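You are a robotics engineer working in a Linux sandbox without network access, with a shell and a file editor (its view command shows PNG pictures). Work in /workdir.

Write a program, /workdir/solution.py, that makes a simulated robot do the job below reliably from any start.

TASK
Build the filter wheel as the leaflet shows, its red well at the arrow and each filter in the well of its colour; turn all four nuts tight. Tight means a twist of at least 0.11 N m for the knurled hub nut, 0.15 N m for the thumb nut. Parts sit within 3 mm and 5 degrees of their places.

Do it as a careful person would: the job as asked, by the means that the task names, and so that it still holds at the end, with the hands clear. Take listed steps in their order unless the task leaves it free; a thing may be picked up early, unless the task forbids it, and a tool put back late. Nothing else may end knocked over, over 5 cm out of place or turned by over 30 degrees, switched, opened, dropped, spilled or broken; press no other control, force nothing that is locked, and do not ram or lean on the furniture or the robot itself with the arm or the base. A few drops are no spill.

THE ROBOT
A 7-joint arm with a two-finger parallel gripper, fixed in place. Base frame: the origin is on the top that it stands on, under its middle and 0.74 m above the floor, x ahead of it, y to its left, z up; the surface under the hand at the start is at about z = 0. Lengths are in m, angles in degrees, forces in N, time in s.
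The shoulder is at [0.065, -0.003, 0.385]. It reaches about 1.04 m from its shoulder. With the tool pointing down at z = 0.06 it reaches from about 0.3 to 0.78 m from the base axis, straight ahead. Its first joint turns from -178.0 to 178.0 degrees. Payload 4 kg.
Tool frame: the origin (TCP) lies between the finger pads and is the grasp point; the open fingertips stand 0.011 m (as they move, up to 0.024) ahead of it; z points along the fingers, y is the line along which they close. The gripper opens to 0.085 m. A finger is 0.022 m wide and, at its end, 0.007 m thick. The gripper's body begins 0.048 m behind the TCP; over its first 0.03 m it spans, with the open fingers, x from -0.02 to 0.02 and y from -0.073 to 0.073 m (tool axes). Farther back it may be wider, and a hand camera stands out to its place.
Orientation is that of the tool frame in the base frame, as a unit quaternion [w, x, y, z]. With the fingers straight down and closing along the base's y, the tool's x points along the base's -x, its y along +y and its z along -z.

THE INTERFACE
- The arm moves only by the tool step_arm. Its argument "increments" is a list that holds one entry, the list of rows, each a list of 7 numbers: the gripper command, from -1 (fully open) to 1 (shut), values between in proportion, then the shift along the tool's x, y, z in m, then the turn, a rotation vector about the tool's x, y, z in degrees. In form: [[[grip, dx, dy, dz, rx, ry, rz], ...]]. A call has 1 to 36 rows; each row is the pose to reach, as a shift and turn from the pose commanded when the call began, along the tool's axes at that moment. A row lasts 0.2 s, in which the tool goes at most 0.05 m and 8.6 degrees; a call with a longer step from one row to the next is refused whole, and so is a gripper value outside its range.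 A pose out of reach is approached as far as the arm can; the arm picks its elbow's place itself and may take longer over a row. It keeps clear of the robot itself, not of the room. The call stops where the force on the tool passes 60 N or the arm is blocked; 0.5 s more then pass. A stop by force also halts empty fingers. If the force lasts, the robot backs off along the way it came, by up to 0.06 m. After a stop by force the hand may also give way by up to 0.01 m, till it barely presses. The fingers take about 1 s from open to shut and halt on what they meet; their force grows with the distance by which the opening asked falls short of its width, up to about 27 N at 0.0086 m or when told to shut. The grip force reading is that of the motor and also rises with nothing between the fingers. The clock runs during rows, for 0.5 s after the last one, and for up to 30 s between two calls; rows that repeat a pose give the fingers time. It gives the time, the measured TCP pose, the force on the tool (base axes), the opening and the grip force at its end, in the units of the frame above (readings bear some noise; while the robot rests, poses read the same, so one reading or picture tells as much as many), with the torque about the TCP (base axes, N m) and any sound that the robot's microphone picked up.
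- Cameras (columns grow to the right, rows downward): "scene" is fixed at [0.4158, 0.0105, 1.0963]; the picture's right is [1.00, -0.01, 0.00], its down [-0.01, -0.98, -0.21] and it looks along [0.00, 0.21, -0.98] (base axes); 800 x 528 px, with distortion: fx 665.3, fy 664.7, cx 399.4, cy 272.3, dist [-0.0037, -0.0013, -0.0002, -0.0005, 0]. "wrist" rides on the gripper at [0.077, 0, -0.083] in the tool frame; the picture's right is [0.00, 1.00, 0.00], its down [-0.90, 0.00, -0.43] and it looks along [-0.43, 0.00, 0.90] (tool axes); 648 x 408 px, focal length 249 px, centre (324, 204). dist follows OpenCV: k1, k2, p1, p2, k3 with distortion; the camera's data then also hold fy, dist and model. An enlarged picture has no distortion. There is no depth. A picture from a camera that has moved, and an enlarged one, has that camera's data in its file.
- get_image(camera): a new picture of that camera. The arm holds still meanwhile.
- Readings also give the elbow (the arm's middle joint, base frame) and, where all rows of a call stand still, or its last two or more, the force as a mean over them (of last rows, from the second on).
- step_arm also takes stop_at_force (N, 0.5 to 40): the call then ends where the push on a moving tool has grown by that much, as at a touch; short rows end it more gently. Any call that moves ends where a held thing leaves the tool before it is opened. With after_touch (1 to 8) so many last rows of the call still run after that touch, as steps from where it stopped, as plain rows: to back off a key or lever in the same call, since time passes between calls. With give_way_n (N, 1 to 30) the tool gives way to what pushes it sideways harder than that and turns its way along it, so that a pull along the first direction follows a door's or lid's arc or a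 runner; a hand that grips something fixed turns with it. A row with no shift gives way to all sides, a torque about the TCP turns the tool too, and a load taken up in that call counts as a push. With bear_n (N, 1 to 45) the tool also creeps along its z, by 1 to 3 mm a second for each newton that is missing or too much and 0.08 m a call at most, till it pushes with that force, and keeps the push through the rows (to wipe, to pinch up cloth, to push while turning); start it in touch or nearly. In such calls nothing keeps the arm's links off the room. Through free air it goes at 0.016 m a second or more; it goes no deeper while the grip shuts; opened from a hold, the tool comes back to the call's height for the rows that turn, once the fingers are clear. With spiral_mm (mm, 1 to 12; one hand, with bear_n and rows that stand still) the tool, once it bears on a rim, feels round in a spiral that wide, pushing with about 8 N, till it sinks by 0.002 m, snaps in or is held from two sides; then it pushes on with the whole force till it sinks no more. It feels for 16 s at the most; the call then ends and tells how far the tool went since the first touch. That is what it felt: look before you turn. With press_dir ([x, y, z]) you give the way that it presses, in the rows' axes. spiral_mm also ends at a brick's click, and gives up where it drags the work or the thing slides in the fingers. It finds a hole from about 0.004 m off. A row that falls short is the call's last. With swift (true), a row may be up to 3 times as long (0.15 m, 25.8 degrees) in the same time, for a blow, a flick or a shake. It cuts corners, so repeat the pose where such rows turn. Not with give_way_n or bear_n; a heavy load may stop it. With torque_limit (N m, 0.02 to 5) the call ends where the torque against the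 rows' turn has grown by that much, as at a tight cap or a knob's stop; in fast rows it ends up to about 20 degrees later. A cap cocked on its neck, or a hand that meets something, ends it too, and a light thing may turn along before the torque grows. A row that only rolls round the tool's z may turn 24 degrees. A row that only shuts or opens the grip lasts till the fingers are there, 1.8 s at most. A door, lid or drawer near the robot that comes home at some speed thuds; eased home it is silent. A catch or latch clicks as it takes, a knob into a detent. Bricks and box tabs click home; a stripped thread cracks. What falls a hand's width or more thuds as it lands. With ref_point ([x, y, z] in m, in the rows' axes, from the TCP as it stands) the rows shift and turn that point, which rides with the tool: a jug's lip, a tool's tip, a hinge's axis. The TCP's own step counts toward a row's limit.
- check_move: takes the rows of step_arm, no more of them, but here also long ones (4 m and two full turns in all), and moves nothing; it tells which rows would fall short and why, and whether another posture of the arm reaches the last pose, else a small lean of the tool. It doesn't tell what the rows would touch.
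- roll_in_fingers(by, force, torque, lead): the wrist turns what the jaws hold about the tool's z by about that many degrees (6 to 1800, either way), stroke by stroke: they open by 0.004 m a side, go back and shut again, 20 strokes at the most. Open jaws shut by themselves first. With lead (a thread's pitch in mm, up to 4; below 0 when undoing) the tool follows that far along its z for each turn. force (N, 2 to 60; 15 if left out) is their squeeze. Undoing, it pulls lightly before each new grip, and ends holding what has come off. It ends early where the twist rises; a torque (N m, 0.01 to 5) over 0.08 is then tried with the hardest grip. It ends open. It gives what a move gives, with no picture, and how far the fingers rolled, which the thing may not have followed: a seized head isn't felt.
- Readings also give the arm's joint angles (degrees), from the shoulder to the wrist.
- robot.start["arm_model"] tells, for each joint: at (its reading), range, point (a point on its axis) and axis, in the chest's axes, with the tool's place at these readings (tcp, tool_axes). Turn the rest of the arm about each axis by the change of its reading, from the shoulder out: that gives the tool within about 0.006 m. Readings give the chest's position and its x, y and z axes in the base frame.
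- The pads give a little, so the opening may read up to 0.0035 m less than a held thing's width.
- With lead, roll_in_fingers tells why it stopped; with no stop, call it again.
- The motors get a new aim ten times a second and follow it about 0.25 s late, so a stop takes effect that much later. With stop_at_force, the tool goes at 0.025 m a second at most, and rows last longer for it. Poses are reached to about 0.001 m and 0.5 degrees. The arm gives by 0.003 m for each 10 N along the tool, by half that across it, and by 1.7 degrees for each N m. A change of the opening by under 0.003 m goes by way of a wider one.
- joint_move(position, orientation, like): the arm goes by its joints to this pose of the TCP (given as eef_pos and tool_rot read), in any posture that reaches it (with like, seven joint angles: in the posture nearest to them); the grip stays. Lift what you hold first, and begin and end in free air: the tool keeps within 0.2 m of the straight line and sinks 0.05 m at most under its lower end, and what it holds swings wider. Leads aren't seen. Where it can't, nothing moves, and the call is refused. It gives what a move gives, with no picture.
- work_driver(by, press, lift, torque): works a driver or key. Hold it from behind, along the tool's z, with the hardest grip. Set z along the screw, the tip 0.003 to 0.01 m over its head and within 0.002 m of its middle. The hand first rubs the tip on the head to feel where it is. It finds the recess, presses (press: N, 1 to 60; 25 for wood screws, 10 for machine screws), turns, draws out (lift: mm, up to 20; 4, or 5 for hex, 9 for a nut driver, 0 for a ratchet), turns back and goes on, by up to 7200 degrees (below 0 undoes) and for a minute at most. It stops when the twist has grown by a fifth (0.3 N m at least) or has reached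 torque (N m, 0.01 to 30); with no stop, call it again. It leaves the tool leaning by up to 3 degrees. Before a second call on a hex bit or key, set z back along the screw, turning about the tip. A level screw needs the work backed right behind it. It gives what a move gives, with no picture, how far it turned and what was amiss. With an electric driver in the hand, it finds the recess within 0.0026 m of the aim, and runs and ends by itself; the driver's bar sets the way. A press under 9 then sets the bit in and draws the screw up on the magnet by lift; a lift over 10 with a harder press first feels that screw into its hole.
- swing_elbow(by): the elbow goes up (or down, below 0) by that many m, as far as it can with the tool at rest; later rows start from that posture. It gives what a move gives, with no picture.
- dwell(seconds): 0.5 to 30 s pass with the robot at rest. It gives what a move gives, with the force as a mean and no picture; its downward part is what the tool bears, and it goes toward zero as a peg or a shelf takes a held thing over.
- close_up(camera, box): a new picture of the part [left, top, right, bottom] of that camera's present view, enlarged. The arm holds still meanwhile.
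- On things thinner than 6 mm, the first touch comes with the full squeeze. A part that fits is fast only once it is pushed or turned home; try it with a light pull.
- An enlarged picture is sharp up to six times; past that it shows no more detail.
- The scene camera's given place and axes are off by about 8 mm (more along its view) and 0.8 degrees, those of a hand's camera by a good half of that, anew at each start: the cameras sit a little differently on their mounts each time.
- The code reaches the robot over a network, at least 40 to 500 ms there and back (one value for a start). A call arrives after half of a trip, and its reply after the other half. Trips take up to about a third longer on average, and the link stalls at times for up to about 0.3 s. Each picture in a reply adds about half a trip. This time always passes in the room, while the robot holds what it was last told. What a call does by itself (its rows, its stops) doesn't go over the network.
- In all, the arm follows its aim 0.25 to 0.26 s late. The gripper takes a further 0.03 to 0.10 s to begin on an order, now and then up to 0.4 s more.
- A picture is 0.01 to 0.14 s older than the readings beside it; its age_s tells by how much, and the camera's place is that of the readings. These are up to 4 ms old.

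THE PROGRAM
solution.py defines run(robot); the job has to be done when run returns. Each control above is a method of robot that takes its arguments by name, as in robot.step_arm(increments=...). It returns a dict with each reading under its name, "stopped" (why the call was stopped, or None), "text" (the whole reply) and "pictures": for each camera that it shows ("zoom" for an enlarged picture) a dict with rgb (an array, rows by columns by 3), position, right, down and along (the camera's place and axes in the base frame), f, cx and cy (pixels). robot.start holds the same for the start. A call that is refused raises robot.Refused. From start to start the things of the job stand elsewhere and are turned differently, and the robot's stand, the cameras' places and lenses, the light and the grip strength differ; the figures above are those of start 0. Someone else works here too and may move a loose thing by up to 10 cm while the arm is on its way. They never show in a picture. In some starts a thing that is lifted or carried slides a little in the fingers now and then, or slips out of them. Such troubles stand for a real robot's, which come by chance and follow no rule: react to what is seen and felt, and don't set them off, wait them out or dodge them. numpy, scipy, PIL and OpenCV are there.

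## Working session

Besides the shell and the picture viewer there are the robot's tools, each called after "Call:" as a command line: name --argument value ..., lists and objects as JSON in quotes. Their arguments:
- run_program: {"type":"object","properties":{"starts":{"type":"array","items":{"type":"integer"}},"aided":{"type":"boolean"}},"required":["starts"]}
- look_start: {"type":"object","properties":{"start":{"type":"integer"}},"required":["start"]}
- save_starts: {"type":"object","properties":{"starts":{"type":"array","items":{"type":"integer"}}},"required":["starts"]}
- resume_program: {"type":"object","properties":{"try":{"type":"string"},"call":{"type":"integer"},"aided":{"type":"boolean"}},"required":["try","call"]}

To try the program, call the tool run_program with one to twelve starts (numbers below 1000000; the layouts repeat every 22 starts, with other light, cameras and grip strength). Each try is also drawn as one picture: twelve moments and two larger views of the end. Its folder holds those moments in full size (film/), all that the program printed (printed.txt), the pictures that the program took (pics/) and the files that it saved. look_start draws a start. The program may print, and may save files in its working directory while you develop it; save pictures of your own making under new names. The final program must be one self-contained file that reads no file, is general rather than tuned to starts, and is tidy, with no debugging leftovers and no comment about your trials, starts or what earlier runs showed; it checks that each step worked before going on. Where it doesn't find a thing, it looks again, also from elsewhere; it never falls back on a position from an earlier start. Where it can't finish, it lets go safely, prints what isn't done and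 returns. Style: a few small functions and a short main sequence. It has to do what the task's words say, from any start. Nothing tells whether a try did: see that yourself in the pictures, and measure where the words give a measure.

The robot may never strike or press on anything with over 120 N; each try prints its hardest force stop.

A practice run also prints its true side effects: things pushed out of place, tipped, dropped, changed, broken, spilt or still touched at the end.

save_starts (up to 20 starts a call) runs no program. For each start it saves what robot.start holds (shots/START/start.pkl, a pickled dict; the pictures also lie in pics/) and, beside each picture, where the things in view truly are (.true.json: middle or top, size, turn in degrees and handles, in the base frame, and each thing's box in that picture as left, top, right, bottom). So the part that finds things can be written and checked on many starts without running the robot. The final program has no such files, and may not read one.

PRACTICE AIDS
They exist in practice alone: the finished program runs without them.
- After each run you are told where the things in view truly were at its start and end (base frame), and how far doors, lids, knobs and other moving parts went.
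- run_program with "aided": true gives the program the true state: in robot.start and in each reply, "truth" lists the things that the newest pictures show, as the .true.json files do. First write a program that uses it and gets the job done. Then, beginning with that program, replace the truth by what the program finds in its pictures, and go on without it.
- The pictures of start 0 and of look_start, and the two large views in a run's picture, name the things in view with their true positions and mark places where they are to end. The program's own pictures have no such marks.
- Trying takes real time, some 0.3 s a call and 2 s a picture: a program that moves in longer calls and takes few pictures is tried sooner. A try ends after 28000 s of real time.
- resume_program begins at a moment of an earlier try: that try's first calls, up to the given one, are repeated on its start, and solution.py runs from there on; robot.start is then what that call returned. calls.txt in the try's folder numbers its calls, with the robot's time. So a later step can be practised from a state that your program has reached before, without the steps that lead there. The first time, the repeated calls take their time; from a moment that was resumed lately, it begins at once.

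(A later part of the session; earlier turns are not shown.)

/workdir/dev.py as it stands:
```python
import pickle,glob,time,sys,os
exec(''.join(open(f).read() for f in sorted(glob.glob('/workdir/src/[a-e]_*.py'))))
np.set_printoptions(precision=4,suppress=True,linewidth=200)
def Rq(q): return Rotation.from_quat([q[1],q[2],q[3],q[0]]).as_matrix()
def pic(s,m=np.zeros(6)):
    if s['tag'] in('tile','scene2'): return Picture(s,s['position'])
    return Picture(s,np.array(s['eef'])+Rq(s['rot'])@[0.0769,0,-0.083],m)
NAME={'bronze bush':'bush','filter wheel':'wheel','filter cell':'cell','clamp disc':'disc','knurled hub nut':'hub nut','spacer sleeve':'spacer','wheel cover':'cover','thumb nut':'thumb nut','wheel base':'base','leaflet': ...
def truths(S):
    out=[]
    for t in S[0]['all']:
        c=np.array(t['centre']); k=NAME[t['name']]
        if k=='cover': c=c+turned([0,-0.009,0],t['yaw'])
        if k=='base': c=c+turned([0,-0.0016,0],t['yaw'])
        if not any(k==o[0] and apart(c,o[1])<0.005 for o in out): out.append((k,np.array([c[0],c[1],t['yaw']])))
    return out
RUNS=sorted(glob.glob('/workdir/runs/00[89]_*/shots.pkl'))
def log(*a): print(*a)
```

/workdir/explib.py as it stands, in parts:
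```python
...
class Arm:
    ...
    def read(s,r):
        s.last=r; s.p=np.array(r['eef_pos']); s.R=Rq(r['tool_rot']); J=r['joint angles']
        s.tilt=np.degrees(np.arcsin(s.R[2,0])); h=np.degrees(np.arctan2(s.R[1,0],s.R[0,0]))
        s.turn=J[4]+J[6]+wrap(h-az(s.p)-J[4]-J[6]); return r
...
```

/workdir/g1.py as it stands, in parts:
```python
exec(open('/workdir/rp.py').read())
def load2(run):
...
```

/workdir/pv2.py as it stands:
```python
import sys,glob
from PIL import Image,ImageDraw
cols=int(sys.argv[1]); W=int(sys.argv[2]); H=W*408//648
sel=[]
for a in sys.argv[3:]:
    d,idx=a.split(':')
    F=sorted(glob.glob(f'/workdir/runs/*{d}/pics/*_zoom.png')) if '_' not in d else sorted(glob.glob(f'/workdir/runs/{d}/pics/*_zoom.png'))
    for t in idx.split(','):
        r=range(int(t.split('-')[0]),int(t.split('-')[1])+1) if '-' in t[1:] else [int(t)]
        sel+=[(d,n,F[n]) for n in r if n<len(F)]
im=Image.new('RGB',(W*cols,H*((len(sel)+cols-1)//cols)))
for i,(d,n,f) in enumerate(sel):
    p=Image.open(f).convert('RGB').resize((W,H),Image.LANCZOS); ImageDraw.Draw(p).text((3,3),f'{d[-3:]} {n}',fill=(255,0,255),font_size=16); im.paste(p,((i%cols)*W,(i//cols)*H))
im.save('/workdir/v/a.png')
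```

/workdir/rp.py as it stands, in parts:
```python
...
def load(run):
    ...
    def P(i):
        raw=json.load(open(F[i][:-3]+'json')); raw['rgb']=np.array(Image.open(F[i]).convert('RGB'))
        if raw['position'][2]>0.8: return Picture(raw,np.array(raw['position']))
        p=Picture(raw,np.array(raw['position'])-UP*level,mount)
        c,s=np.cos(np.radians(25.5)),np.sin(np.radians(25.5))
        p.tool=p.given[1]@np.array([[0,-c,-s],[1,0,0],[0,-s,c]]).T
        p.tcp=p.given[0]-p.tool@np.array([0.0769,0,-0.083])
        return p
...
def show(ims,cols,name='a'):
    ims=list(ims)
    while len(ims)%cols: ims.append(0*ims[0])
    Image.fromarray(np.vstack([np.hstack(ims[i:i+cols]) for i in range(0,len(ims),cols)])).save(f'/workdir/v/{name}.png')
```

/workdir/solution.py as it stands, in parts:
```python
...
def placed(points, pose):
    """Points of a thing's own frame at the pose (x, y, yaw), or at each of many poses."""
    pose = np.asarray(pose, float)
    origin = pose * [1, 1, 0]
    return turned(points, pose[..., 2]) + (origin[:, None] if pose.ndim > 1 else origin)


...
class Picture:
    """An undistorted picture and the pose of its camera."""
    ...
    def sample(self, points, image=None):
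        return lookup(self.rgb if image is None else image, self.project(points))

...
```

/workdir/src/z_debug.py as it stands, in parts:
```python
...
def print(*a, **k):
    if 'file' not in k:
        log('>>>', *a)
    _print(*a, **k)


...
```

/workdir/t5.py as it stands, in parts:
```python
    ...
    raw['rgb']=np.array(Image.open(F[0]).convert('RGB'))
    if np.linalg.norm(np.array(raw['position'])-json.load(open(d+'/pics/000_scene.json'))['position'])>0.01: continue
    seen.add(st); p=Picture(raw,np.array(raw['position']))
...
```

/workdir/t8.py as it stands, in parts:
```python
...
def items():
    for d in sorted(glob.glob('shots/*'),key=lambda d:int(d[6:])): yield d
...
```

Call:
run_program --starts '[336,337,338,339,340,341,342,343,344,345,346,347]'

```text
start 336: the program ran to its end; ended at 1866 s after 593 calls; force stops 0; side effects: none; picture: runs/043_start336/film.png
truly, at the start (base frame, m): wheel base middle [0.378, 0.247, 0.035], turned 0.0 degrees; bronze bush middle [0.2, 0.486, 0.006], turned -76.0 degrees; filter wheel middle [0.143, 0.319, 0.009], turned 19.0 degrees; filter cell middle [0.79, 0.359, 0.008], turned -170.0 degrees; filter cell middle [0.783, 0.291, 0.008], turned -55.0 degrees; filter cell middle [0.876, 0.315, 0.008], turned -113.0 degrees; filter cell middle [0.367, 0.072, 0.008], turned -85.0 degrees; filter cell middle [0.696, 0.276, 0.008], turned 118.0 degrees; filter cell middle [0.323, 0.434, 0.008], turned 176.0 degrees; clamp disc middle [-0.037, 0.269, 0.007], turned 170.0 degrees; spacer sleeve middle [-0.013, 0.43, 0.019], turned 106.0 degrees; spacer sleeve middle [0.372, 0.373, 0.019], turned 170.0 degrees; wheel cover middle [0.619, 0.397, 0.009], turned 177.0 degrees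; knurled hub nut middle [0.281, 0.031, 0.006], turned 21.0 degrees; thumb nut middle [0.753, 0.178, 0.007], turned -88.0 degrees; thumb nut middle [0.576, 0.203, 0.007], turned 59.0 degrees
truly, at the end (base frame, m): wheel base middle [0.378, 0.245, 0.035], turned -1.0 degrees; filter wheel middle [0.378, 0.244, 0.037], turned -1.0 degrees; filter cell middle [0.378, 0.2, 0.039], turned -77.0 degrees; filter cell middle [0.417, 0.221, 0.039], turned -109.0 degrees; filter cell middle [0.417, 0.265, 0.039], turned -100.0 degrees; filter cell middle [0.379, 0.288, 0.039], turned -5.0 degrees; filter cell middle [0.341, 0.267, 0.039], turned 67.0 degrees; filter cell middle [0.34, 0.222, 0.039], turned 107.0 degrees; clamp disc middle [0.378, 0.244, 0.053], turned 108.0 degrees; spacer sleeve middle [0.379, 0.322, 0.034], turned 124.0 degrees; spacer sleeve middle [0.452, 0.187, 0.034], turned -11.0 degrees; spacer sleeve middle [0.302, 0.19, 0.034], turned 89.0 degrees; wheel cover middle [0.378, 0.255, 0.062], turned -1.0 degrees; knurled hub nut middle [0.378, 0.244, 0.066], turned 52.0 degrees; thumb nut middle [0.38, 0.322, 0.064], turned -93.0 degrees; thumb nut middle [0.452, 0.187, 0.064], turned 34.0 degrees
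disc: stopped in row 1: the held thing left the tool; the commanded pose is now the measured one.
cover: it slid in the fingers.
The filter wheel is built.

start 337: the program ran to its end; ended at 1462 s after 476 calls; force stops 0; side effects: none; picture: runs/043_start337/film.png
truly, at the start (base frame, m): wheel base middle [0.446, 0.274, 0.035], turned 88.0 degrees; bronze bush middle [0.382, 0.11, 0.006], turned 130.0 degrees; filter wheel middle [0.195, 0.254, 0.009], turned 146.0 degrees; filter cell middle [0.688, 0.214, 0.008], turned 146.0 degrees; filter cell middle [0.504, 0.097, 0.008], turned -162.0 degrees; filter cell middle [0.589, 0.226, 0.008], turned 153.0 degrees; filter cell middle [0.669, 0.163, 0.008], turned -90.0 degrees; filter cell middle [0.749, 0.201, 0.008], turned 123.0 degrees; filter cell middle [0.746, 0.026, 0.008], turned -43.0 degrees; spacer sleeve middle [0.166, 0.385, 0.019], turned 13.0 degrees; spacer sleeve middle [0.456, 0.428, 0.019], turned -165.0 degrees; spacer sleeve middle [0.288, 0.405, 0.019], turned 168.0 degrees; wheel cover middle [0.823, 0.36, 0.009], turned -15.0 degrees; knurled hub nut middle [0.038, 0.346, 0.006], turned 56.0 degrees; thumb nut middle [0.592, 0.313, 0.007], turned 62.0 degrees; thumb nut middle [0.67, 0.292, 0.007], turned -47.0 degrees
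truly, at the end (base frame, m): wheel base middle [0.445, 0.273, 0.035], turned 88.0 degrees; filter wheel middle [0.447, 0.274, 0.037], turned 88.0 degrees; filter cell middle [0.491, 0.273, 0.039], turned 125.0 degrees; filter cell middle [0.47, 0.311, 0.039], turned -115.0 degrees; filter cell middle [0.426, 0.312, 0.039], turned -112.0 degrees; filter cell middle [0.403, 0.275, 0.039], turned -106.0 degrees; filter cell middle [0.424, 0.236, 0.039], turned 163.0 degrees; filter cell middle [0.468, 0.235, 0.039], turned 72.0 degrees; clamp disc middle [0.447, 0.273, 0.053], turned 107.0 degrees; spacer sleeve middle [0.505, 0.346, 0.034], turned -17.0 degrees; spacer sleeve middle [0.369, 0.276, 0.034], turned 87.0 degrees; spacer sleeve middle [0.499, 0.197, 0.034], turned 58.0 degrees; wheel cover middle [0.437, 0.274, 0.062], turned 88.0 degrees; knurled hub nut middle [0.447, 0.273, 0.066], turned 0.0 degrees; thumb nut middle [0.504, 0.346, 0.064], turned 34.0 degrees; thumb nut middle [0.499, 0.196, 0.064], turned -84.0 degrees
hub nut: it is no longer where it was seen.
The filter wheel is built.

start 338: the program ran to its end; ended at 1503 s after 499 calls; force stops 0; side effects: none; picture: runs/043_start338/film.png
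truly, at the start (base frame, m): wheel base middle [0.452, 0.229, 0.035], turned 2.0 degrees; bronze bush middle [0.653, 0.05, 0.006], turned -140.0 degrees; filter wheel middle [0.208, 0.319, 0.009], turned 7.0 degrees; filter cell middle [0.777, 0.138, 0.008], turned -75.0 degrees; filter cell middle [0.837, 0.123, 0.008], turned -145.0 degrees; filter cell middle [0.748, 0.247, 0.008], turned 172.0 degrees; filter cell middle [0.927, 0.295, 0.008], turned 151.0 degrees; filter cell middle [0.479, 0.391, 0.008], turned 168.0 degrees; filter cell middle [0.631, 0.161, 0.008], turned 32.0 degrees; clamp disc middle [0.083, 0.464, 0.007], turned 121.0 degrees; spacer sleeve middle [0.074, 0.38, 0.019], turned -112.0 degrees; spacer sleeve middle [0.293, 0.158, 0.019], turned 37.0 degrees; spacer sleeve middle [0.333, 0.377, 0.019], turned 129.0 degrees; wheel cover middle [0.675, 0.361, 0.009], turned 0.0 degrees; knurled hub nut middle [0.244, 0.186, 0.006], turned 129.0 degrees; thumb nut middle [0.703, 0.174, 0.007], turned -73.0 degrees
truly, at the end (base frame, m): wheel base middle [0.452, 0.229, 0.035], turned 2.0 degrees; filter wheel middle [0.452, 0.227, 0.037], turned 1.0 degrees; filter cell middle [0.453, 0.183, 0.039], turned 6.0 degrees; filter cell middle [0.491, 0.206, 0.039], turned 177.0 degrees; filter cell middle [0.49, 0.25, 0.039], turned 143.0 degrees; filter cell middle [0.452, 0.271, 0.039], turned -138.0 degrees; filter cell middle [0.414, 0.249, 0.039], turned 95.0 degrees; filter cell middle [0.414, 0.205, 0.039], turned 46.0 degrees; clamp disc middle [0.453, 0.228, 0.053], turned 64.0 degrees; spacer sleeve middle [0.45, 0.305, 0.034], turned -138.0 degrees; spacer sleeve middle [0.529, 0.175, 0.034], turned -31.0 degrees; spacer sleeve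 middle [0.379, 0.17, 0.034], turned 59.0 degrees; wheel cover middle [0.452, 0.238, 0.062], turned 2.0 degrees; knurled hub nut middle [0.452, 0.228, 0.066], turned 143.0 degrees; thumb nut middle [0.449, 0.305, 0.064], turned -76.0 degrees; thumb nut middle [0.529, 0.175, 0.064], turned -108.0 degrees
The filter wheel is built.

start 339: the program ran to its end; ended at 1457 s after 470 calls; force stops 0; side effects: none; picture: runs/043_start339/film.png
truly, at the start (base frame, m): wheel base middle [0.415, 0.232, 0.035], turned 1.0 degrees; bronze bush middle [0.215, 0.119, 0.006], turned -134.0 degrees; filter wheel middle [0.188, 0.307, 0.009], turned 20.0 degrees; filter cell middle [0.796, 0.341, 0.008], turned 178.0 degrees; filter cell middle [0.566, 0.072, 0.008], turned 15.0 degrees; filter cell middle [0.349, 0.089, 0.008], turned 100.0 degrees; filter cell middle [0.67, 0.213, 0.008], turned -166.0 degrees; filter cell middle [0.65, 0.162, 0.008], turned -90.0 degrees; filter cell middle [0.86, 0.284, 0.008], turned -78.0 degrees; clamp disc middle [-0.014, 0.408, 0.007], turned -80.0 degrees; spacer sleeve middle [0.312, 0.414, 0.019], turned -177.0 degrees; spacer sleeve middle [0.04, 0.34, 0.019], turned 88.0 degrees; spacer sleeve middle [0.112, 0.414, 0.019], turned 109.0 degrees; wheel cover middle [0.625, 0.361, 0.009], turned 0.0 degrees; knurled hub nut middle [0.063, 0.396, 0.006], turned -114.0 degrees; thumb nut middle [0.72, 0.211, 0.007], turned -17.0 degrees
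truly, at the end (base frame, m): wheel base middle [0.415, 0.232, 0.035], turned 1.0 degrees; filter wheel middle [0.415, 0.23, 0.037], turned 2.0 degrees; filter cell middle [0.417, 0.186, 0.039], turned -116.0 degrees; filter cell middle [0.454, 0.21, 0.039], turned -19.0 degrees; filter cell middle [0.452, 0.254, 0.039], turned 115.0 degrees; filter cell middle [0.413, 0.274, 0.039], turned -92.0 degrees; filter cell middle [0.376, 0.251, 0.039], turned -132.0 degrees; filter cell middle [0.378, 0.207, 0.039], turned -65.0 degrees; clamp disc middle [0.415, 0.231, 0.053], turned -147.0 degrees; spacer sleeve middle [0.341, 0.174, 0.034], turned 104.0 degrees; spacer sleeve middle [0.491, 0.177, 0.034], turned -41.0 degrees; spacer sleeve middle [0.413, 0.308, 0.034], turned 87.0 degrees; wheel cover middle [0.415, 0.241, 0.062], turned 1.0 degrees; knurled hub nut middle [0.415, 0.231, 0.066], turned -140.0 degrees; thumb nut middle [0.413, 0.309, 0.064], turned -22.0 degrees; thumb nut middle [0.491, 0.177, 0.064], turned 50.0 degrees
The filter wheel is built.

start 340: the program ran to its end; ended at 1614 s after 489 calls; force stops 0; side effects: none; picture: runs/043_start340/film.png
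truly, at the start (base frame, m): wheel base middle [0.433, -0.144, 0.035], turned 43.0 degrees; bronze bush middle [0.489, 0.147, 0.006], turned -174.0 degrees; filter wheel middle [0.289, 0.067, 0.009], turned -20.0 degrees; filter cell middle [0.493, -0.01, 0.008], turned -55.0 degrees; filter cell middle [0.647, -0.416, 0.008], turned -95.0 degrees; filter cell middle [0.376, -0.383, 0.008], turned 76.0 degrees; filter cell middle [0.719, -0.469, 0.008], turned 39.0 degrees; filter cell middle [0.569, -0.388, 0.008], turned -114.0 degrees; filter cell middle [0.621, -0.07, 0.008], turned 61.0 degrees; clamp disc middle [0.182, 0.201, 0.007], turned 107.0 degrees; spacer sleeve middle [0.563, -0.014, 0.019], turned -133.0 degrees; spacer sleeve middle [0.565, 0.091, 0.019], turned -48.0 degrees; spacer sleeve middle [0.449, 0.051, 0.019], turned -77.0 degrees; wheel cover middle [0.724, -0.17, 0.009], turned 34.0 degrees; knurled hub nut middle [0.242, 0.26, 0.006], turned -120.0 degrees; thumb nut middle [0.471, -0.386, 0.007], turned -34.0 degrees
truly, at the end (base frame, m): wheel base middle [0.433, -0.143, 0.035], turned 42.0 degrees; filter wheel middle [0.434, -0.145, 0.037], turned 43.0 degrees; filter cell middle [0.464, -0.176, 0.039], turned -111.0 degrees; filter cell middle [0.476, -0.135, 0.039], turned -47.0 degrees; filter cell middle [0.447, -0.102, 0.039], turned -162.0 degrees; filter cell middle [0.404, -0.112, 0.039], turned 30.0 degrees; filter cell middle [0.391, -0.155, 0.039], turned -64.0 degrees; filter cell middle [0.42, -0.187, 0.039], turned -39.0 degrees; clamp disc middle [0.434, -0.144, 0.053], turned 36.0 degrees; spacer sleeve middle [0.415, -0.235, 0.034], turned 67.0 degrees; spacer sleeve middle [0.381, -0.087, 0.034], turned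 -26.0 degrees; spacer sleeve middle [0.526, -0.134, 0.034], turned 2.0 degrees; wheel cover middle [0.427, -0.135, 0.062], turned 42.0 degrees; knurled hub nut middle [0.434, -0.144, 0.066], turned 167.0 degrees; thumb nut middle [0.416, -0.235, 0.064], turned -43.0 degrees; thumb nut middle [0.526, -0.134, 0.064], turned -58.0 degrees
wheel: it is no longer where it was seen.
The filter wheel is built.

start 341: the program ran to its end; ended at 1681 s after 492 calls; force stops 0; side effects: none; picture: runs/043_start341/film.png
truly, at the start (base frame, m): wheel base middle [0.48, -0.072, 0.035], turned -44.0 degrees; bronze bush middle [0.307, 0.037, 0.006], turned -136.0 degrees; filter wheel middle [0.378, 0.137, 0.009], turned -47.0 degrees; filter cell middle [0.618, 0.017, 0.008], turned 124.0 degrees; filter cell middle [0.6, -0.381, 0.008], turned 170.0 degrees; filter cell middle [0.448, -0.292, 0.008], turned -169.0 degrees; filter cell middle [0.64, -0.321, 0.008], turned 11.0 degrees; filter cell middle [0.324, -0.228, 0.008], turned 134.0 degrees; filter cell middle [0.563, -0.242, 0.008], turned 9.0 degrees; clamp disc middle [0.239, 0.177, 0.007], turned 56.0 degrees; spacer sleeve middle [0.281, 0.246, 0.019], turned -153.0 degrees; spacer sleeve middle [0.517, 0.12, 0.019], turned 131.0 degrees; spacer sleeve middle [0.571, 0.051, 0.019], turned -121.0 degrees; wheel cover middle [0.706, -0.134, 0.009], turned -44.0 degrees; knurled hub nut middle [0.474, 0.283, 0.006], turned -126.0 degrees; thumb nut middle [0.846, -0.254, 0.007], turned -78.0 degrees
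truly, at the end (base frame, m): wheel base middle [0.479, -0.071, 0.035], turned -45.0 degrees; filter wheel middle [0.478, -0.073, 0.037], turned -44.0 degrees; filter cell middle [0.447, -0.104, 0.039], turned -172.0 degrees; filter cell middle [0.49, -0.115, 0.039], turned 131.0 degrees; filter cell middle [0.52, -0.084, 0.039], turned -147.0 degrees; filter cell middle [0.509, -0.041, 0.039], turned 89.0 degrees; filter cell middle [0.466, -0.03, 0.039], turned 101.0 degrees; filter cell middle [0.436, -0.062, 0.039], turned 20.0 degrees; clamp disc middle [0.478, -0.072, 0.053], turned 0.0 degrees; spacer sleeve middle [0.493, -0.164, 0.034], turned 77.0 degrees; spacer sleeve middle [0.533, -0.017, 0.034], turned 112.0 degrees; spacer sleeve middle [0.386, -0.058, 0.034], turned 141.0 degrees; wheel cover middle [0.486, -0.065, 0.062], turned -45.0 degrees; knurled hub nut middle [0.478, -0.073, 0.066], turned -87.0 degrees; thumb nut middle [0.386, -0.059, 0.064], turned -113.0 degrees; thumb nut middle [0.533, -0.017, 0.064], turned -73.0 degrees
blue cell: it is no longer where it was seen.
The filter wheel is built.

start 342: the program ran to its end; ended at 1587 s after 502 calls; force stops 0; side effects: none; picture: runs/043_start342/film.png
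truly, at the start (base frame, m): wheel base middle [0.385, 0.296, 0.035], turned -1.0 degrees; bronze bush middle [0.221, 0.161, 0.006], turned 107.0 degrees; filter wheel middle [0.167, 0.389, 0.009], turned -75.0 degrees; filter cell middle [0.392, 0.438, 0.008], turned 131.0 degrees; filter cell middle [0.477, 0.105, 0.008], turned -144.0 degrees; filter cell middle [0.471, 0.459, 0.008], turned 28.0 degrees; filter cell middle [0.805, 0.244, 0.008], turned -128.0 degrees; filter cell middle [0.568, 0.173, 0.008], turned -173.0 degrees; filter cell middle [0.281, 0.443, 0.008], turned 23.0 degrees; clamp disc middle [-0.021, 0.445, 0.007], turned -147.0 degrees; spacer sleeve middle [-0.071, 0.349, 0.019], turned -81.0 degrees; spacer sleeve middle [0.129, 0.504, 0.019], turned 170.0 degrees; wheel cover middle [0.617, 0.379, 0.009], turned 4.0 degrees; knurled hub nut middle [0.012, 0.327, 0.006], turned 28.0 degrees; thumb nut middle [0.539, 0.258, 0.007], turned 136.0 degrees; thumb nut middle [0.69, 0.17, 0.007], turned 62.0 degrees
truly, at the end (base frame, m): wheel base middle [0.385, 0.296, 0.035], turned 0.0 degrees; filter wheel middle [0.385, 0.294, 0.037], turned -1.0 degrees; filter cell middle [0.384, 0.25, 0.039], turned 168.0 degrees; filter cell middle [0.422, 0.271, 0.039], turned 170.0 degrees; filter cell middle [0.423, 0.316, 0.039], turned 8.0 degrees; filter cell middle [0.385, 0.338, 0.039], turned -57.0 degrees; filter cell middle [0.346, 0.317, 0.039], turned 137.0 degrees; filter cell middle [0.347, 0.272, 0.039], turned -10.0 degrees; clamp disc middle [0.385, 0.294, 0.053], turned 154.0 degrees; spacer sleeve middle [0.309, 0.24, 0.034], turned -164.0 degrees; spacer sleeve middle [0.384, 0.372, 0.034], turned -129.0 degrees; spacer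 sleeve middle [0.46, 0.239, 0.034], turned 120.0 degrees; wheel cover middle [0.384, 0.306, 0.062], turned 0.0 degrees; knurled hub nut middle [0.385, 0.294, 0.066], turned -25.0 degrees; thumb nut middle [0.459, 0.239, 0.064], turned 110.0 degrees; thumb nut middle [0.385, 0.372, 0.064], turned 30.0 degrees
blue cell: it is no longer where it was seen.
hub nut: a move ended short (stopped in row 12: the held thing left the tool; the commanded pose is now the measured one).
The filter wheel is built.

start 343: the program ran to its end; ended at 1664 s after 555 calls; force stops 0; side effects: none; picture: runs/043_start343/film.png
truly, at the start (base frame, m): wheel base middle [0.4, 0.301, 0.035], turned 1.0 degrees; bronze bush middle [0.448, 0.164, 0.006], turned 11.0 degrees; filter wheel middle [0.171, 0.336, 0.009], turned -90.0 degrees; filter cell middle [0.882, 0.44, 0.008], turned 44.0 degrees; filter cell middle [0.395, 0.453, 0.008], turned -19.0 degrees; filter cell middle [0.786, 0.194, 0.008], turned 151.0 degrees; filter cell middle [0.695, 0.195, 0.008], turned -176.0 degrees; filter cell middle [0.811, 0.258, 0.008], turned -87.0 degrees; filter cell middle [0.664, 0.08, 0.008], turned -139.0 degrees; clamp disc middle [0.264, 0.074, 0.007], turned 10.0 degrees; spacer sleeve middle [0.154, 0.471, 0.019], turned -153.0 degrees; spacer sleeve middle [0.068, 0.363, 0.019], turned -142.0 degrees; spacer sleeve middle [0.193, 0.501, 0.019], turned -139.0 degrees; wheel cover middle [0.621, 0.35, 0.009], turned -107.0 degrees; knurled hub nut middle [0.283, 0.157, 0.006], turned -105.0 degrees; thumb nut middle [0.493, 0.14, 0.007], turned -132.0 degrees
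truly, at the end (base frame, m): wheel base middle [0.397, 0.301, 0.035], turned 0.0 degrees; filter wheel middle [0.397, 0.299, 0.037], turned 0.0 degrees; filter cell middle [0.398, 0.255, 0.039], turned 104.0 degrees; filter cell middle [0.435, 0.277, 0.039], turned -106.0 degrees; filter cell middle [0.435, 0.321, 0.039], turned 166.0 degrees; filter cell middle [0.397, 0.343, 0.039], turned -102.0 degrees; filter cell middle [0.359, 0.321, 0.039], turned -136.0 degrees; filter cell middle [0.36, 0.277, 0.039], turned 0.0 degrees; clamp disc middle [0.397, 0.299, 0.053], turned 30.0 degrees; spacer sleeve middle [0.322, 0.243, 0.034], turned 148.0 degrees; spacer sleeve middle [0.472, 0.244, 0.034], turned 74.0 degrees; spacer sleeve middle [0.397, 0.377, 0.034], turned -113.0 degrees; wheel cover middle [0.397, 0.309, 0.062], turned 0.0 degrees; knurled hub nut middle [0.397, 0.299, 0.066], turned -100.0 degrees; thumb nut middle [0.397, 0.377, 0.064], turned -141.0 degrees; thumb nut middle [0.472, 0.244, 0.064], turned -67.0 degrees
white cell: a move ended short (stopped in row 11: the held thing left the tool; the commanded pose is now the measured one).
thumb nut: it slid in the fingers.
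The filter wheel is built.

start 344: the program ran to its end; ended at 1593 s after 472 calls; force stops 0; side effects: none; picture: runs/043_start344/film.png
truly, at the start (base frame, m): wheel base middle [0.449, 0.307, 0.035], turned -1.0 degrees; bronze bush middle [0.629, 0.239, 0.006], turned 44.0 degrees; filter wheel middle [0.13, 0.338, 0.009], turned 116.0 degrees; filter cell middle [0.671, 0.177, 0.008], turned 161.0 degrees; filter cell middle [0.52, 0.442, 0.008], turned 29.0 degrees; filter cell middle [0.849, 0.087, 0.008], turned -174.0 degrees; filter cell middle [0.792, 0.199, 0.008], turned -106.0 degrees; filter cell middle [0.385, 0.153, 0.008], turned -26.0 degrees; filter cell middle [0.449, 0.111, 0.008], turned -93.0 degrees; clamp disc middle [0.11, 0.486, 0.007], turned -55.0 degrees; spacer sleeve middle [0.266, 0.208, 0.019], turned -89.0 degrees; spacer sleeve middle [0.327, 0.475, 0.019], turned 59.0 degrees; spacer sleeve middle [0.46, 0.441, 0.019], turned 62.0 degrees; wheel cover middle [0.669, 0.394, 0.009], turned -10.0 degrees; knurled hub nut middle [0.333, 0.058, 0.006], turned 27.0 degrees; thumb nut middle [0.821, 0.491, 0.007], turned -113.0 degrees
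truly, at the end (base frame, m): wheel base middle [0.449, 0.307, 0.035], turned -2.0 degrees; filter wheel middle [0.449, 0.305, 0.037], turned 0.0 degrees; filter cell middle [0.449, 0.261, 0.039], turned -125.0 degrees; filter cell middle [0.487, 0.284, 0.039], turned -44.0 degrees; filter cell middle [0.487, 0.328, 0.039], turned -150.0 degrees; filter cell middle [0.449, 0.349, 0.039], turned -31.0 degrees; filter cell middle [0.411, 0.327, 0.039], turned -83.0 degrees; filter cell middle [0.411, 0.283, 0.039], turned -79.0 degrees; clamp disc middle [0.449, 0.306, 0.053], turned -107.0 degrees; spacer sleeve middle [0.522, 0.248, 0.034], turned -172.0 degrees; spacer sleeve middle [0.372, 0.252, 0.034], turned 33.0 degrees; spacer sleeve middle [0.45, 0.383, 0.034], turned 42.0 degrees; wheel cover middle [0.448, 0.316, 0.062], turned -2.0 degrees; knurled hub nut middle [0.448, 0.306, 0.066], turned 62.0 degrees; thumb nut middle [0.522, 0.249, 0.064], turned -94.0 degrees; thumb nut middle [0.451, 0.383, 0.064], turned -6.0 degrees
The filter wheel is built.

start 345: the program ran to its end; ended at 1765 s after 517 calls; force stops 0; side effects: none; picture: runs/043_start345/film.png
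truly, at the start (base frame, m): wheel base middle [0.421, 0.007, 0.035], turned -41.0 degrees; bronze bush middle [0.535, -0.134, 0.006], turned 35.0 degrees; filter wheel middle [0.255, 0.149, 0.009], turned -29.0 degrees; filter cell middle [0.33, -0.226, 0.008], turned 168.0 degrees; filter cell middle [0.596, 0.032, 0.008], turned 10.0 degrees; filter cell middle [0.368, -0.145, 0.008], turned 6.0 degrees; filter cell middle [0.637, -0.409, 0.008], turned -42.0 degrees; filter cell middle [0.64, -0.263, 0.008], turned -21.0 degrees; filter cell middle [0.46, -0.302, 0.008], turned -21.0 degrees; clamp disc middle [0.146, 0.246, 0.007], turned -66.0 degrees; spacer sleeve middle [0.36, 0.347, 0.019], turned -120.0 degrees; spacer sleeve middle [0.318, 0.339, 0.019], turned -52.0 degrees; wheel cover middle [0.663, -0.097, 0.009], turned -43.0 degrees; knurled hub nut middle [0.289, -0.054, 0.006], turned 160.0 degrees; thumb nut middle [0.465, -0.15, 0.007], turned -60.0 degrees; thumb nut middle [0.75, -0.271, 0.007], turned -78.0 degrees
truly, at the end (base frame, m): wheel base middle [0.422, 0.008, 0.035], turned -41.0 degrees; filter wheel middle [0.421, 0.007, 0.037], turned -41.0 degrees; filter cell middle [0.392, -0.027, 0.039], turned -103.0 degrees; filter cell middle [0.435, -0.034, 0.039], turned -63.0 degrees; filter cell middle [0.464, -0.001, 0.039], turned 21.0 degrees; filter cell middle [0.449, 0.04, 0.039], turned 43.0 degrees; filter cell middle [0.406, 0.048, 0.039], turned -60.0 degrees; filter cell middle [0.378, 0.015, 0.039], turned 7.0 degrees; clamp disc middle [0.421, 0.007, 0.053], turned -137.0 degrees; spacer sleeve middle [0.472, 0.066, 0.034], turned -155.0 degrees; spacer sleeve middle [0.328, 0.015, 0.034], turned -113.0 degrees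; spacer sleeve middle [0.441, -0.083, 0.034], turned 163.0 degrees; wheel cover middle [0.428, 0.016, 0.062], turned -41.0 degrees; knurled hub nut middle [0.421, 0.007, 0.066], turned -71.0 degrees; thumb nut middle [0.472, 0.066, 0.064], turned -58.0 degrees; thumb nut middle [0.441, -0.084, 0.064], turned -110.0 degrees
purple cell: it is no longer where it was seen.
The filter wheel is built.

start 346: the program ran to its end; ended at 1541 s after 510 calls; force stops 0; side effects: none; picture: runs/043_start346/film.png
truly, at the start (base frame, m): wheel base middle [0.465, 0.296, 0.035], turned 1.0 degrees; bronze bush middle [0.479, 0.089, 0.006], turned -35.0 degrees; filter wheel middle [0.22, 0.347, 0.009], turned 121.0 degrees; filter cell middle [0.798, 0.345, 0.008], turned 94.0 degrees; filter cell middle [0.504, 0.453, 0.008], turned -46.0 degrees; filter cell middle [0.447, 0.147, 0.008], turned -54.0 degrees; filter cell middle [0.784, 0.242, 0.008], turned -15.0 degrees; filter cell middle [0.676, 0.199, 0.008], turned 171.0 degrees; filter cell middle [0.597, 0.156, 0.008], turned 34.0 degrees; clamp disc middle [0.026, 0.326, 0.007], turned 134.0 degrees; spacer sleeve middle [0.102, 0.379, 0.019], turned 33.0 degrees; spacer sleeve middle [0.112, 0.48, 0.019], turned -30.0 degrees; spacer sleeve middle [0.346, 0.447, 0.019], turned 151.0 degrees; wheel cover middle [0.675, 0.411, 0.009], turned 0.0 degrees; knurled hub nut middle [0.391, 0.147, 0.006], turned 91.0 degrees; thumb nut middle [0.656, 0.254, 0.007], turned 90.0 degrees
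truly, at the end (base frame, m): wheel base middle [0.464, 0.296, 0.035], turned 1.0 degrees; filter wheel middle [0.464, 0.295, 0.037], turned 0.0 degrees; filter cell middle [0.464, 0.251, 0.039], turned 129.0 degrees; filter cell middle [0.502, 0.273, 0.039], turned -123.0 degrees; filter cell middle [0.502, 0.317, 0.039], turned -45.0 degrees; filter cell middle [0.465, 0.339, 0.039], turned 28.0 degrees; filter cell middle [0.426, 0.317, 0.039], turned 123.0 degrees; filter cell middle [0.426, 0.273, 0.039], turned 43.0 degrees; clamp disc middle [0.464, 0.294, 0.053], turned 73.0 degrees; spacer sleeve middle [0.463, 0.373, 0.034], turned 23.0 degrees; spacer sleeve middle [0.54, 0.241, 0.034], turned -149.0 degrees; spacer sleeve middle [0.39, 0.238, 0.034], turned 81.0 degrees; wheel cover middle [0.464, 0.306, 0.062], turned 1.0 degrees; knurled hub nut middle [0.464, 0.295, 0.066], turned 103.0 degrees; thumb nut middle [0.39, 0.238, 0.064], turned 77.0 degrees; thumb nut middle [0.463, 0.373, 0.064], turned -6.0 degrees
white cell: it is no longer where it was seen.
The filter wheel is built.

start 347: the program ran to its end; ended at 1603 s after 503 calls; force stops 0; side effects: none; picture: runs/043_start347/film.png
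truly, at the start (base frame, m): wheel base middle [0.388, 0.211, 0.035], turned -101.0 degrees; bronze bush middle [0.318, 0.379, 0.006], turned -2.0 degrees; filter wheel middle [0.165, 0.323, 0.009], turned -2.0 degrees; filter cell middle [0.772, 0.412, 0.008], turned 107.0 degrees; filter cell middle [0.825, 0.194, 0.008], turned -75.0 degrees; filter cell middle [0.753, 0.226, 0.008], turned 153.0 degrees; filter cell middle [0.617, 0.174, 0.008], turned 139.0 degrees; filter cell middle [0.606, 0.02, 0.008], turned 10.0 degrees; filter cell middle [0.467, 0.366, 0.008], turned -165.0 degrees; clamp disc middle [-0.023, 0.306, 0.007], turned -47.0 degrees; spacer sleeve middle [0.245, 0.415, 0.019], turned -64.0 degrees; spacer sleeve middle [0.425, 0.433, 0.019], turned 37.0 degrees; spacer sleeve middle [0.044, 0.473, 0.019], turned -48.0 degrees; wheel cover middle [0.611, 0.364, 0.009], turned -4.0 degrees; knurled hub nut middle [0.069, 0.358, 0.006], turned 173.0 degrees; thumb nut middle [0.725, 0.157, 0.007], turned -180.0 degrees
truly, at the end (base frame, m): wheel base middle [0.387, 0.211, 0.035], turned -102.0 degrees; filter wheel middle [0.385, 0.211, 0.037], turned -103.0 degrees; filter cell middle [0.343, 0.221, 0.039], turned 65.0 degrees; filter cell middle [0.355, 0.179, 0.039], turned -12.0 degrees; filter cell middle [0.398, 0.169, 0.039], turned -118.0 degrees; filter cell middle [0.429, 0.201, 0.039], turned 109.0 degrees; filter cell middle [0.415, 0.243, 0.039], turned 56.0 degrees; filter cell middle [0.373, 0.253, 0.039], turned -100.0 degrees; clamp disc middle [0.385, 0.211, 0.053], turned -119.0 degrees; spacer sleeve middle [0.316, 0.149, 0.034], turned -87.0 degrees; spacer sleeve middle [0.462, 0.195, 0.034], turned -79.0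 degrees; spacer sleeve middle [0.348, 0.296, 0.034], turned -25.0 degrees; wheel cover middle [0.396, 0.21, 0.062], turned -102.0 degrees; knurled hub nut middle [0.386, 0.211, 0.066], turned 115.0 degrees; thumb nut middle [0.462, 0.195, 0.064], turned 152.0 degrees; thumb nut middle [0.348, 0.296, 0.064], turned 129.0 degrees
The filter wheel is built.
```

```bash
cd /workdir && cat > g5.py <<'EOF'
exec(open('/workdir/rp.py').read())
B={336:(.378,.245,-1),337:(.445,.273,88),338:(.452,.229,2),339:(.415,.232,1),340:(.433,-.143,42),341:(.479,-.071,-45),342:(.385,.296,0),343:(.397,.301,0),344:(.449,.307,-2),345:(.422,.008,-41),346:(.464,.296,1),347:(.387,.211,-102)}
ims=[]
for n,b in B.items():
    d=f'/workdir/runs/043_start{n}'
    raw=json.load(open(d+'/pics/000_scene.json')); raw['rgb']=np.array(Image.open(sorted(glob.glob(d+'/film/*.png'))[-1]).convert('RGB'))
    raw.setdefault('f',raw.get('fx'))
    p=Picture(raw,np.array(raw['position']))
    x,y=np.meshgrid(np.linspace(-.14,.14,390),np.linspace(.14,-.14,390))
    im=np.ascontiguousarray(np.uint8(p.sample(placed(np.dstack([x,y,0*x+.05]).reshape(-1,3),np.array(b)).reshape(390,390,3))))
    cv2.putText(im,str(n),(5,22),0,0.7,(255,0,255),2); ims.append(im)
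show(ims,4)
EOF
python3 g5.py; md5sum solution.py runs/043_start347/solution.py; grep -nE "open\(|truth|DEBUG|pickle|start [0-9]" solution.py
```

```text
b81395ceec5c5bebf398c182e7d3093f  solution.py
b81395ceec5c5bebf398c182e7d3093f  runs/043_start347/solution.py
```

View /workdir/v/a.png

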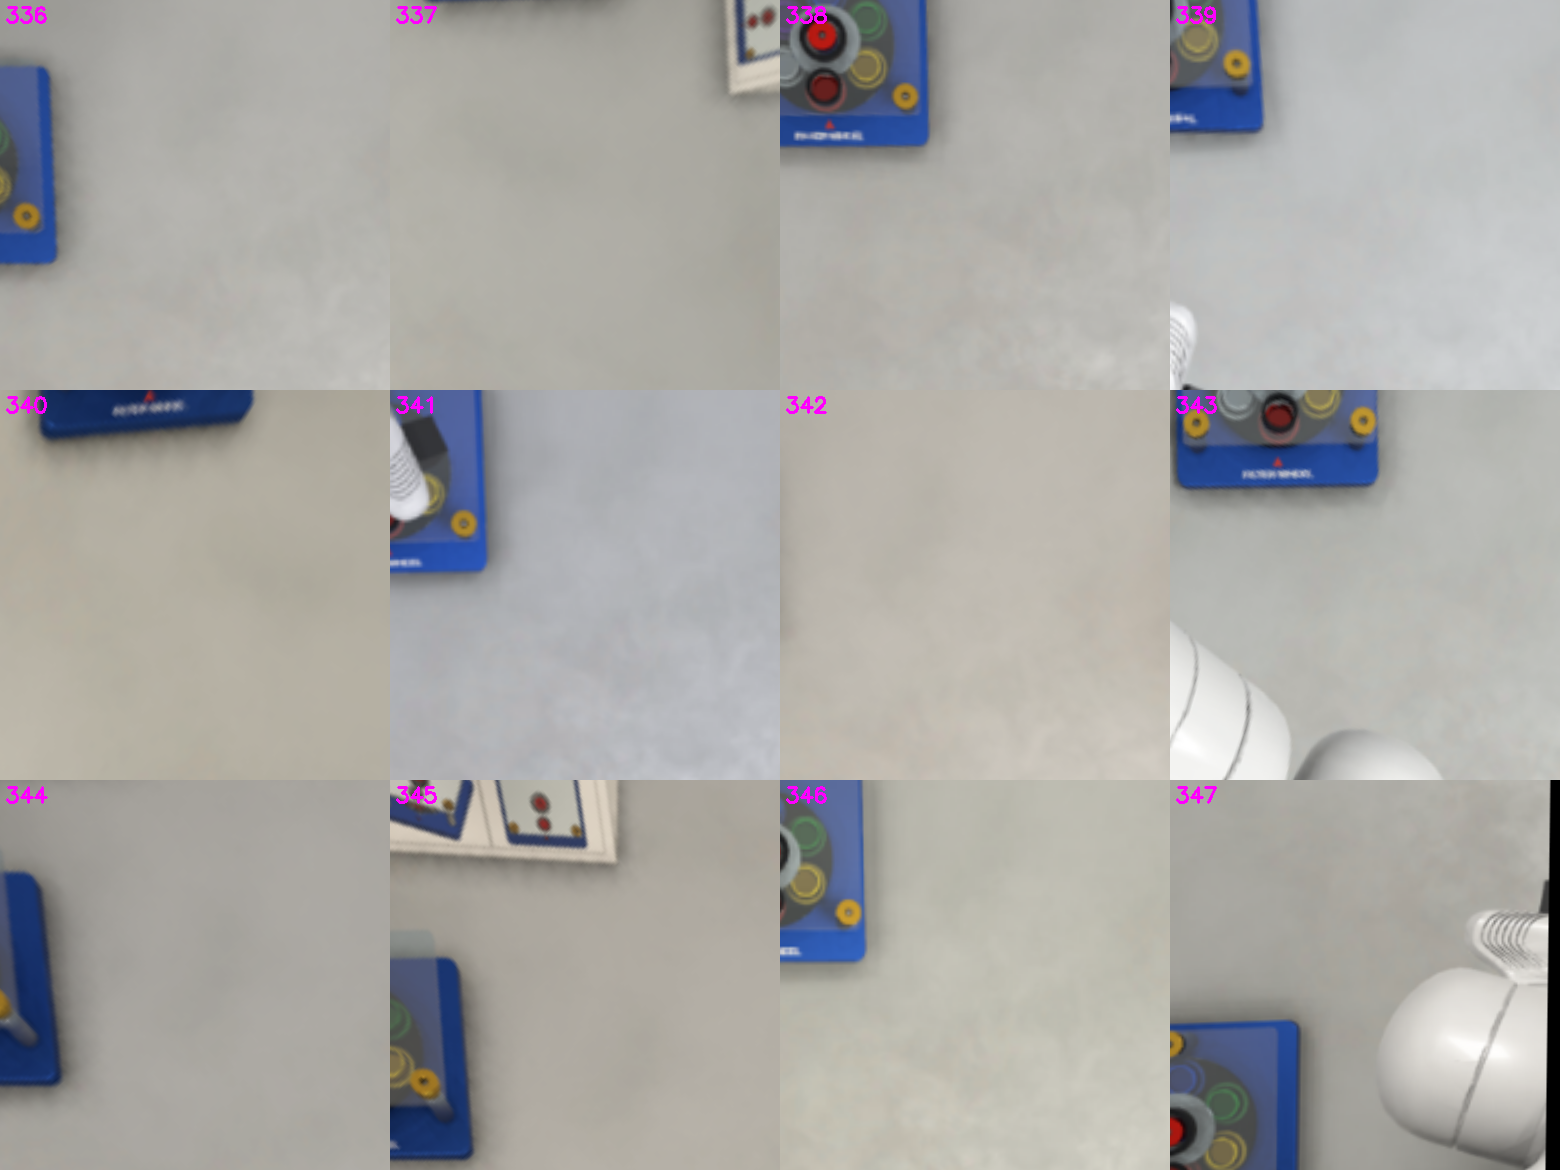

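```bash
cd /workdir && python3 -c "
from PIL import Image; import glob
print(Image.open(sorted(glob.glob('runs/043_start336/film/*'))[-1]).size)" && sed -i "s/\[-1\]).convert('RGB'))/[-1]).convert('RGB').resize((800,528),Image.LANCZOS))/" g5.py && python3 g5.py
```

```text
(640, 400)
```

View /workdir/v/a.png

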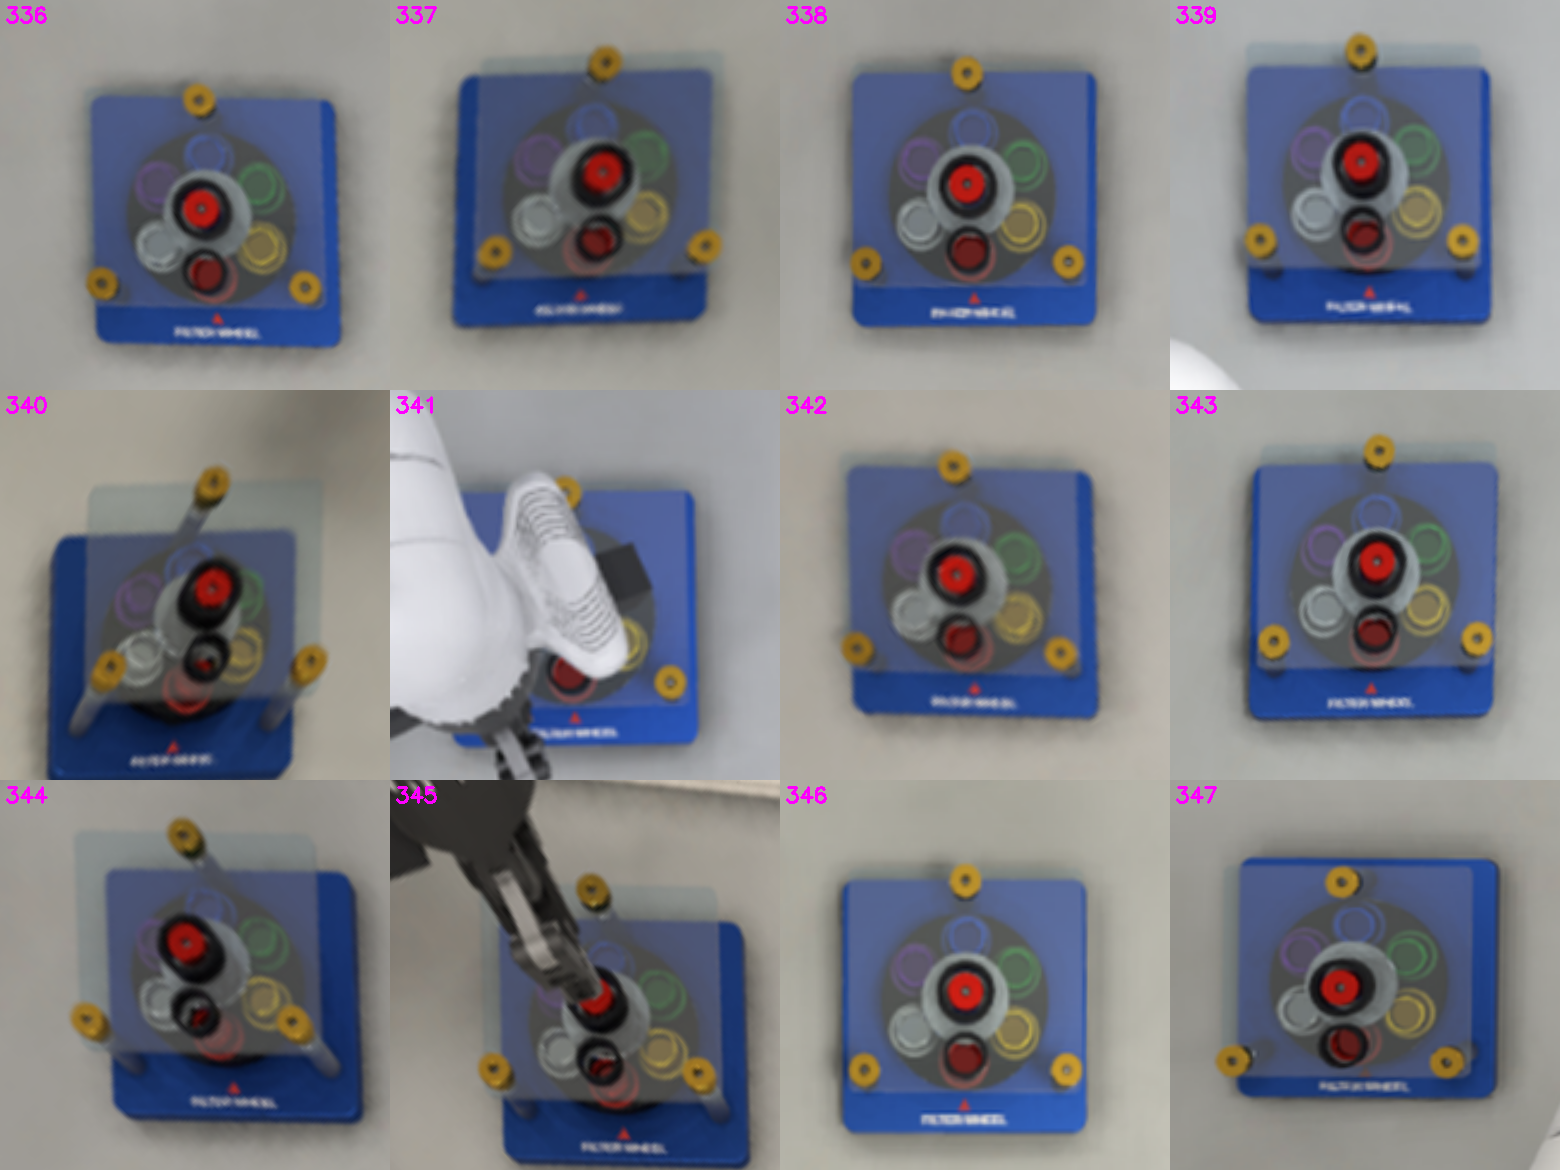

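```bash
cd /workdir && python3 pv2.py 2 640 043_start341:-2 043_start345:-2
```

```text
(no output)
```

View /workdir/v/a.png

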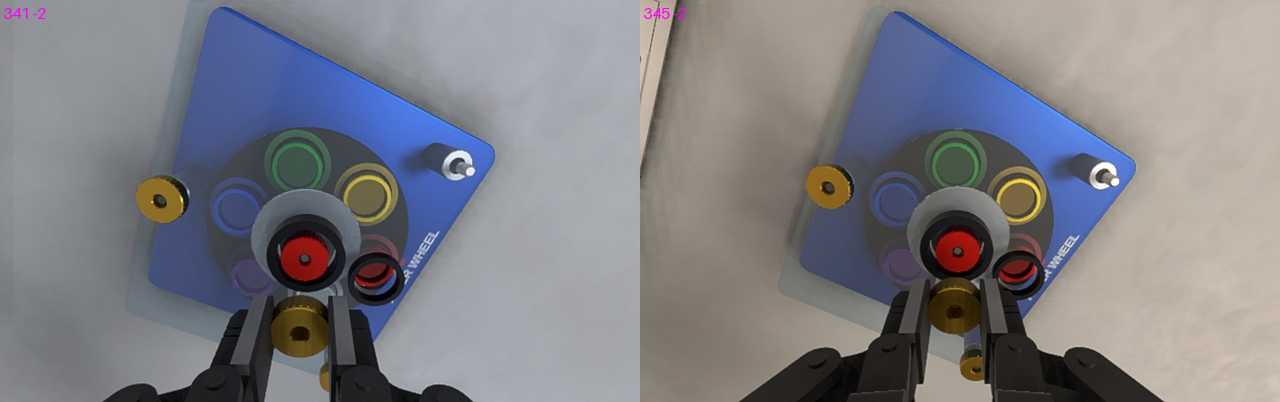

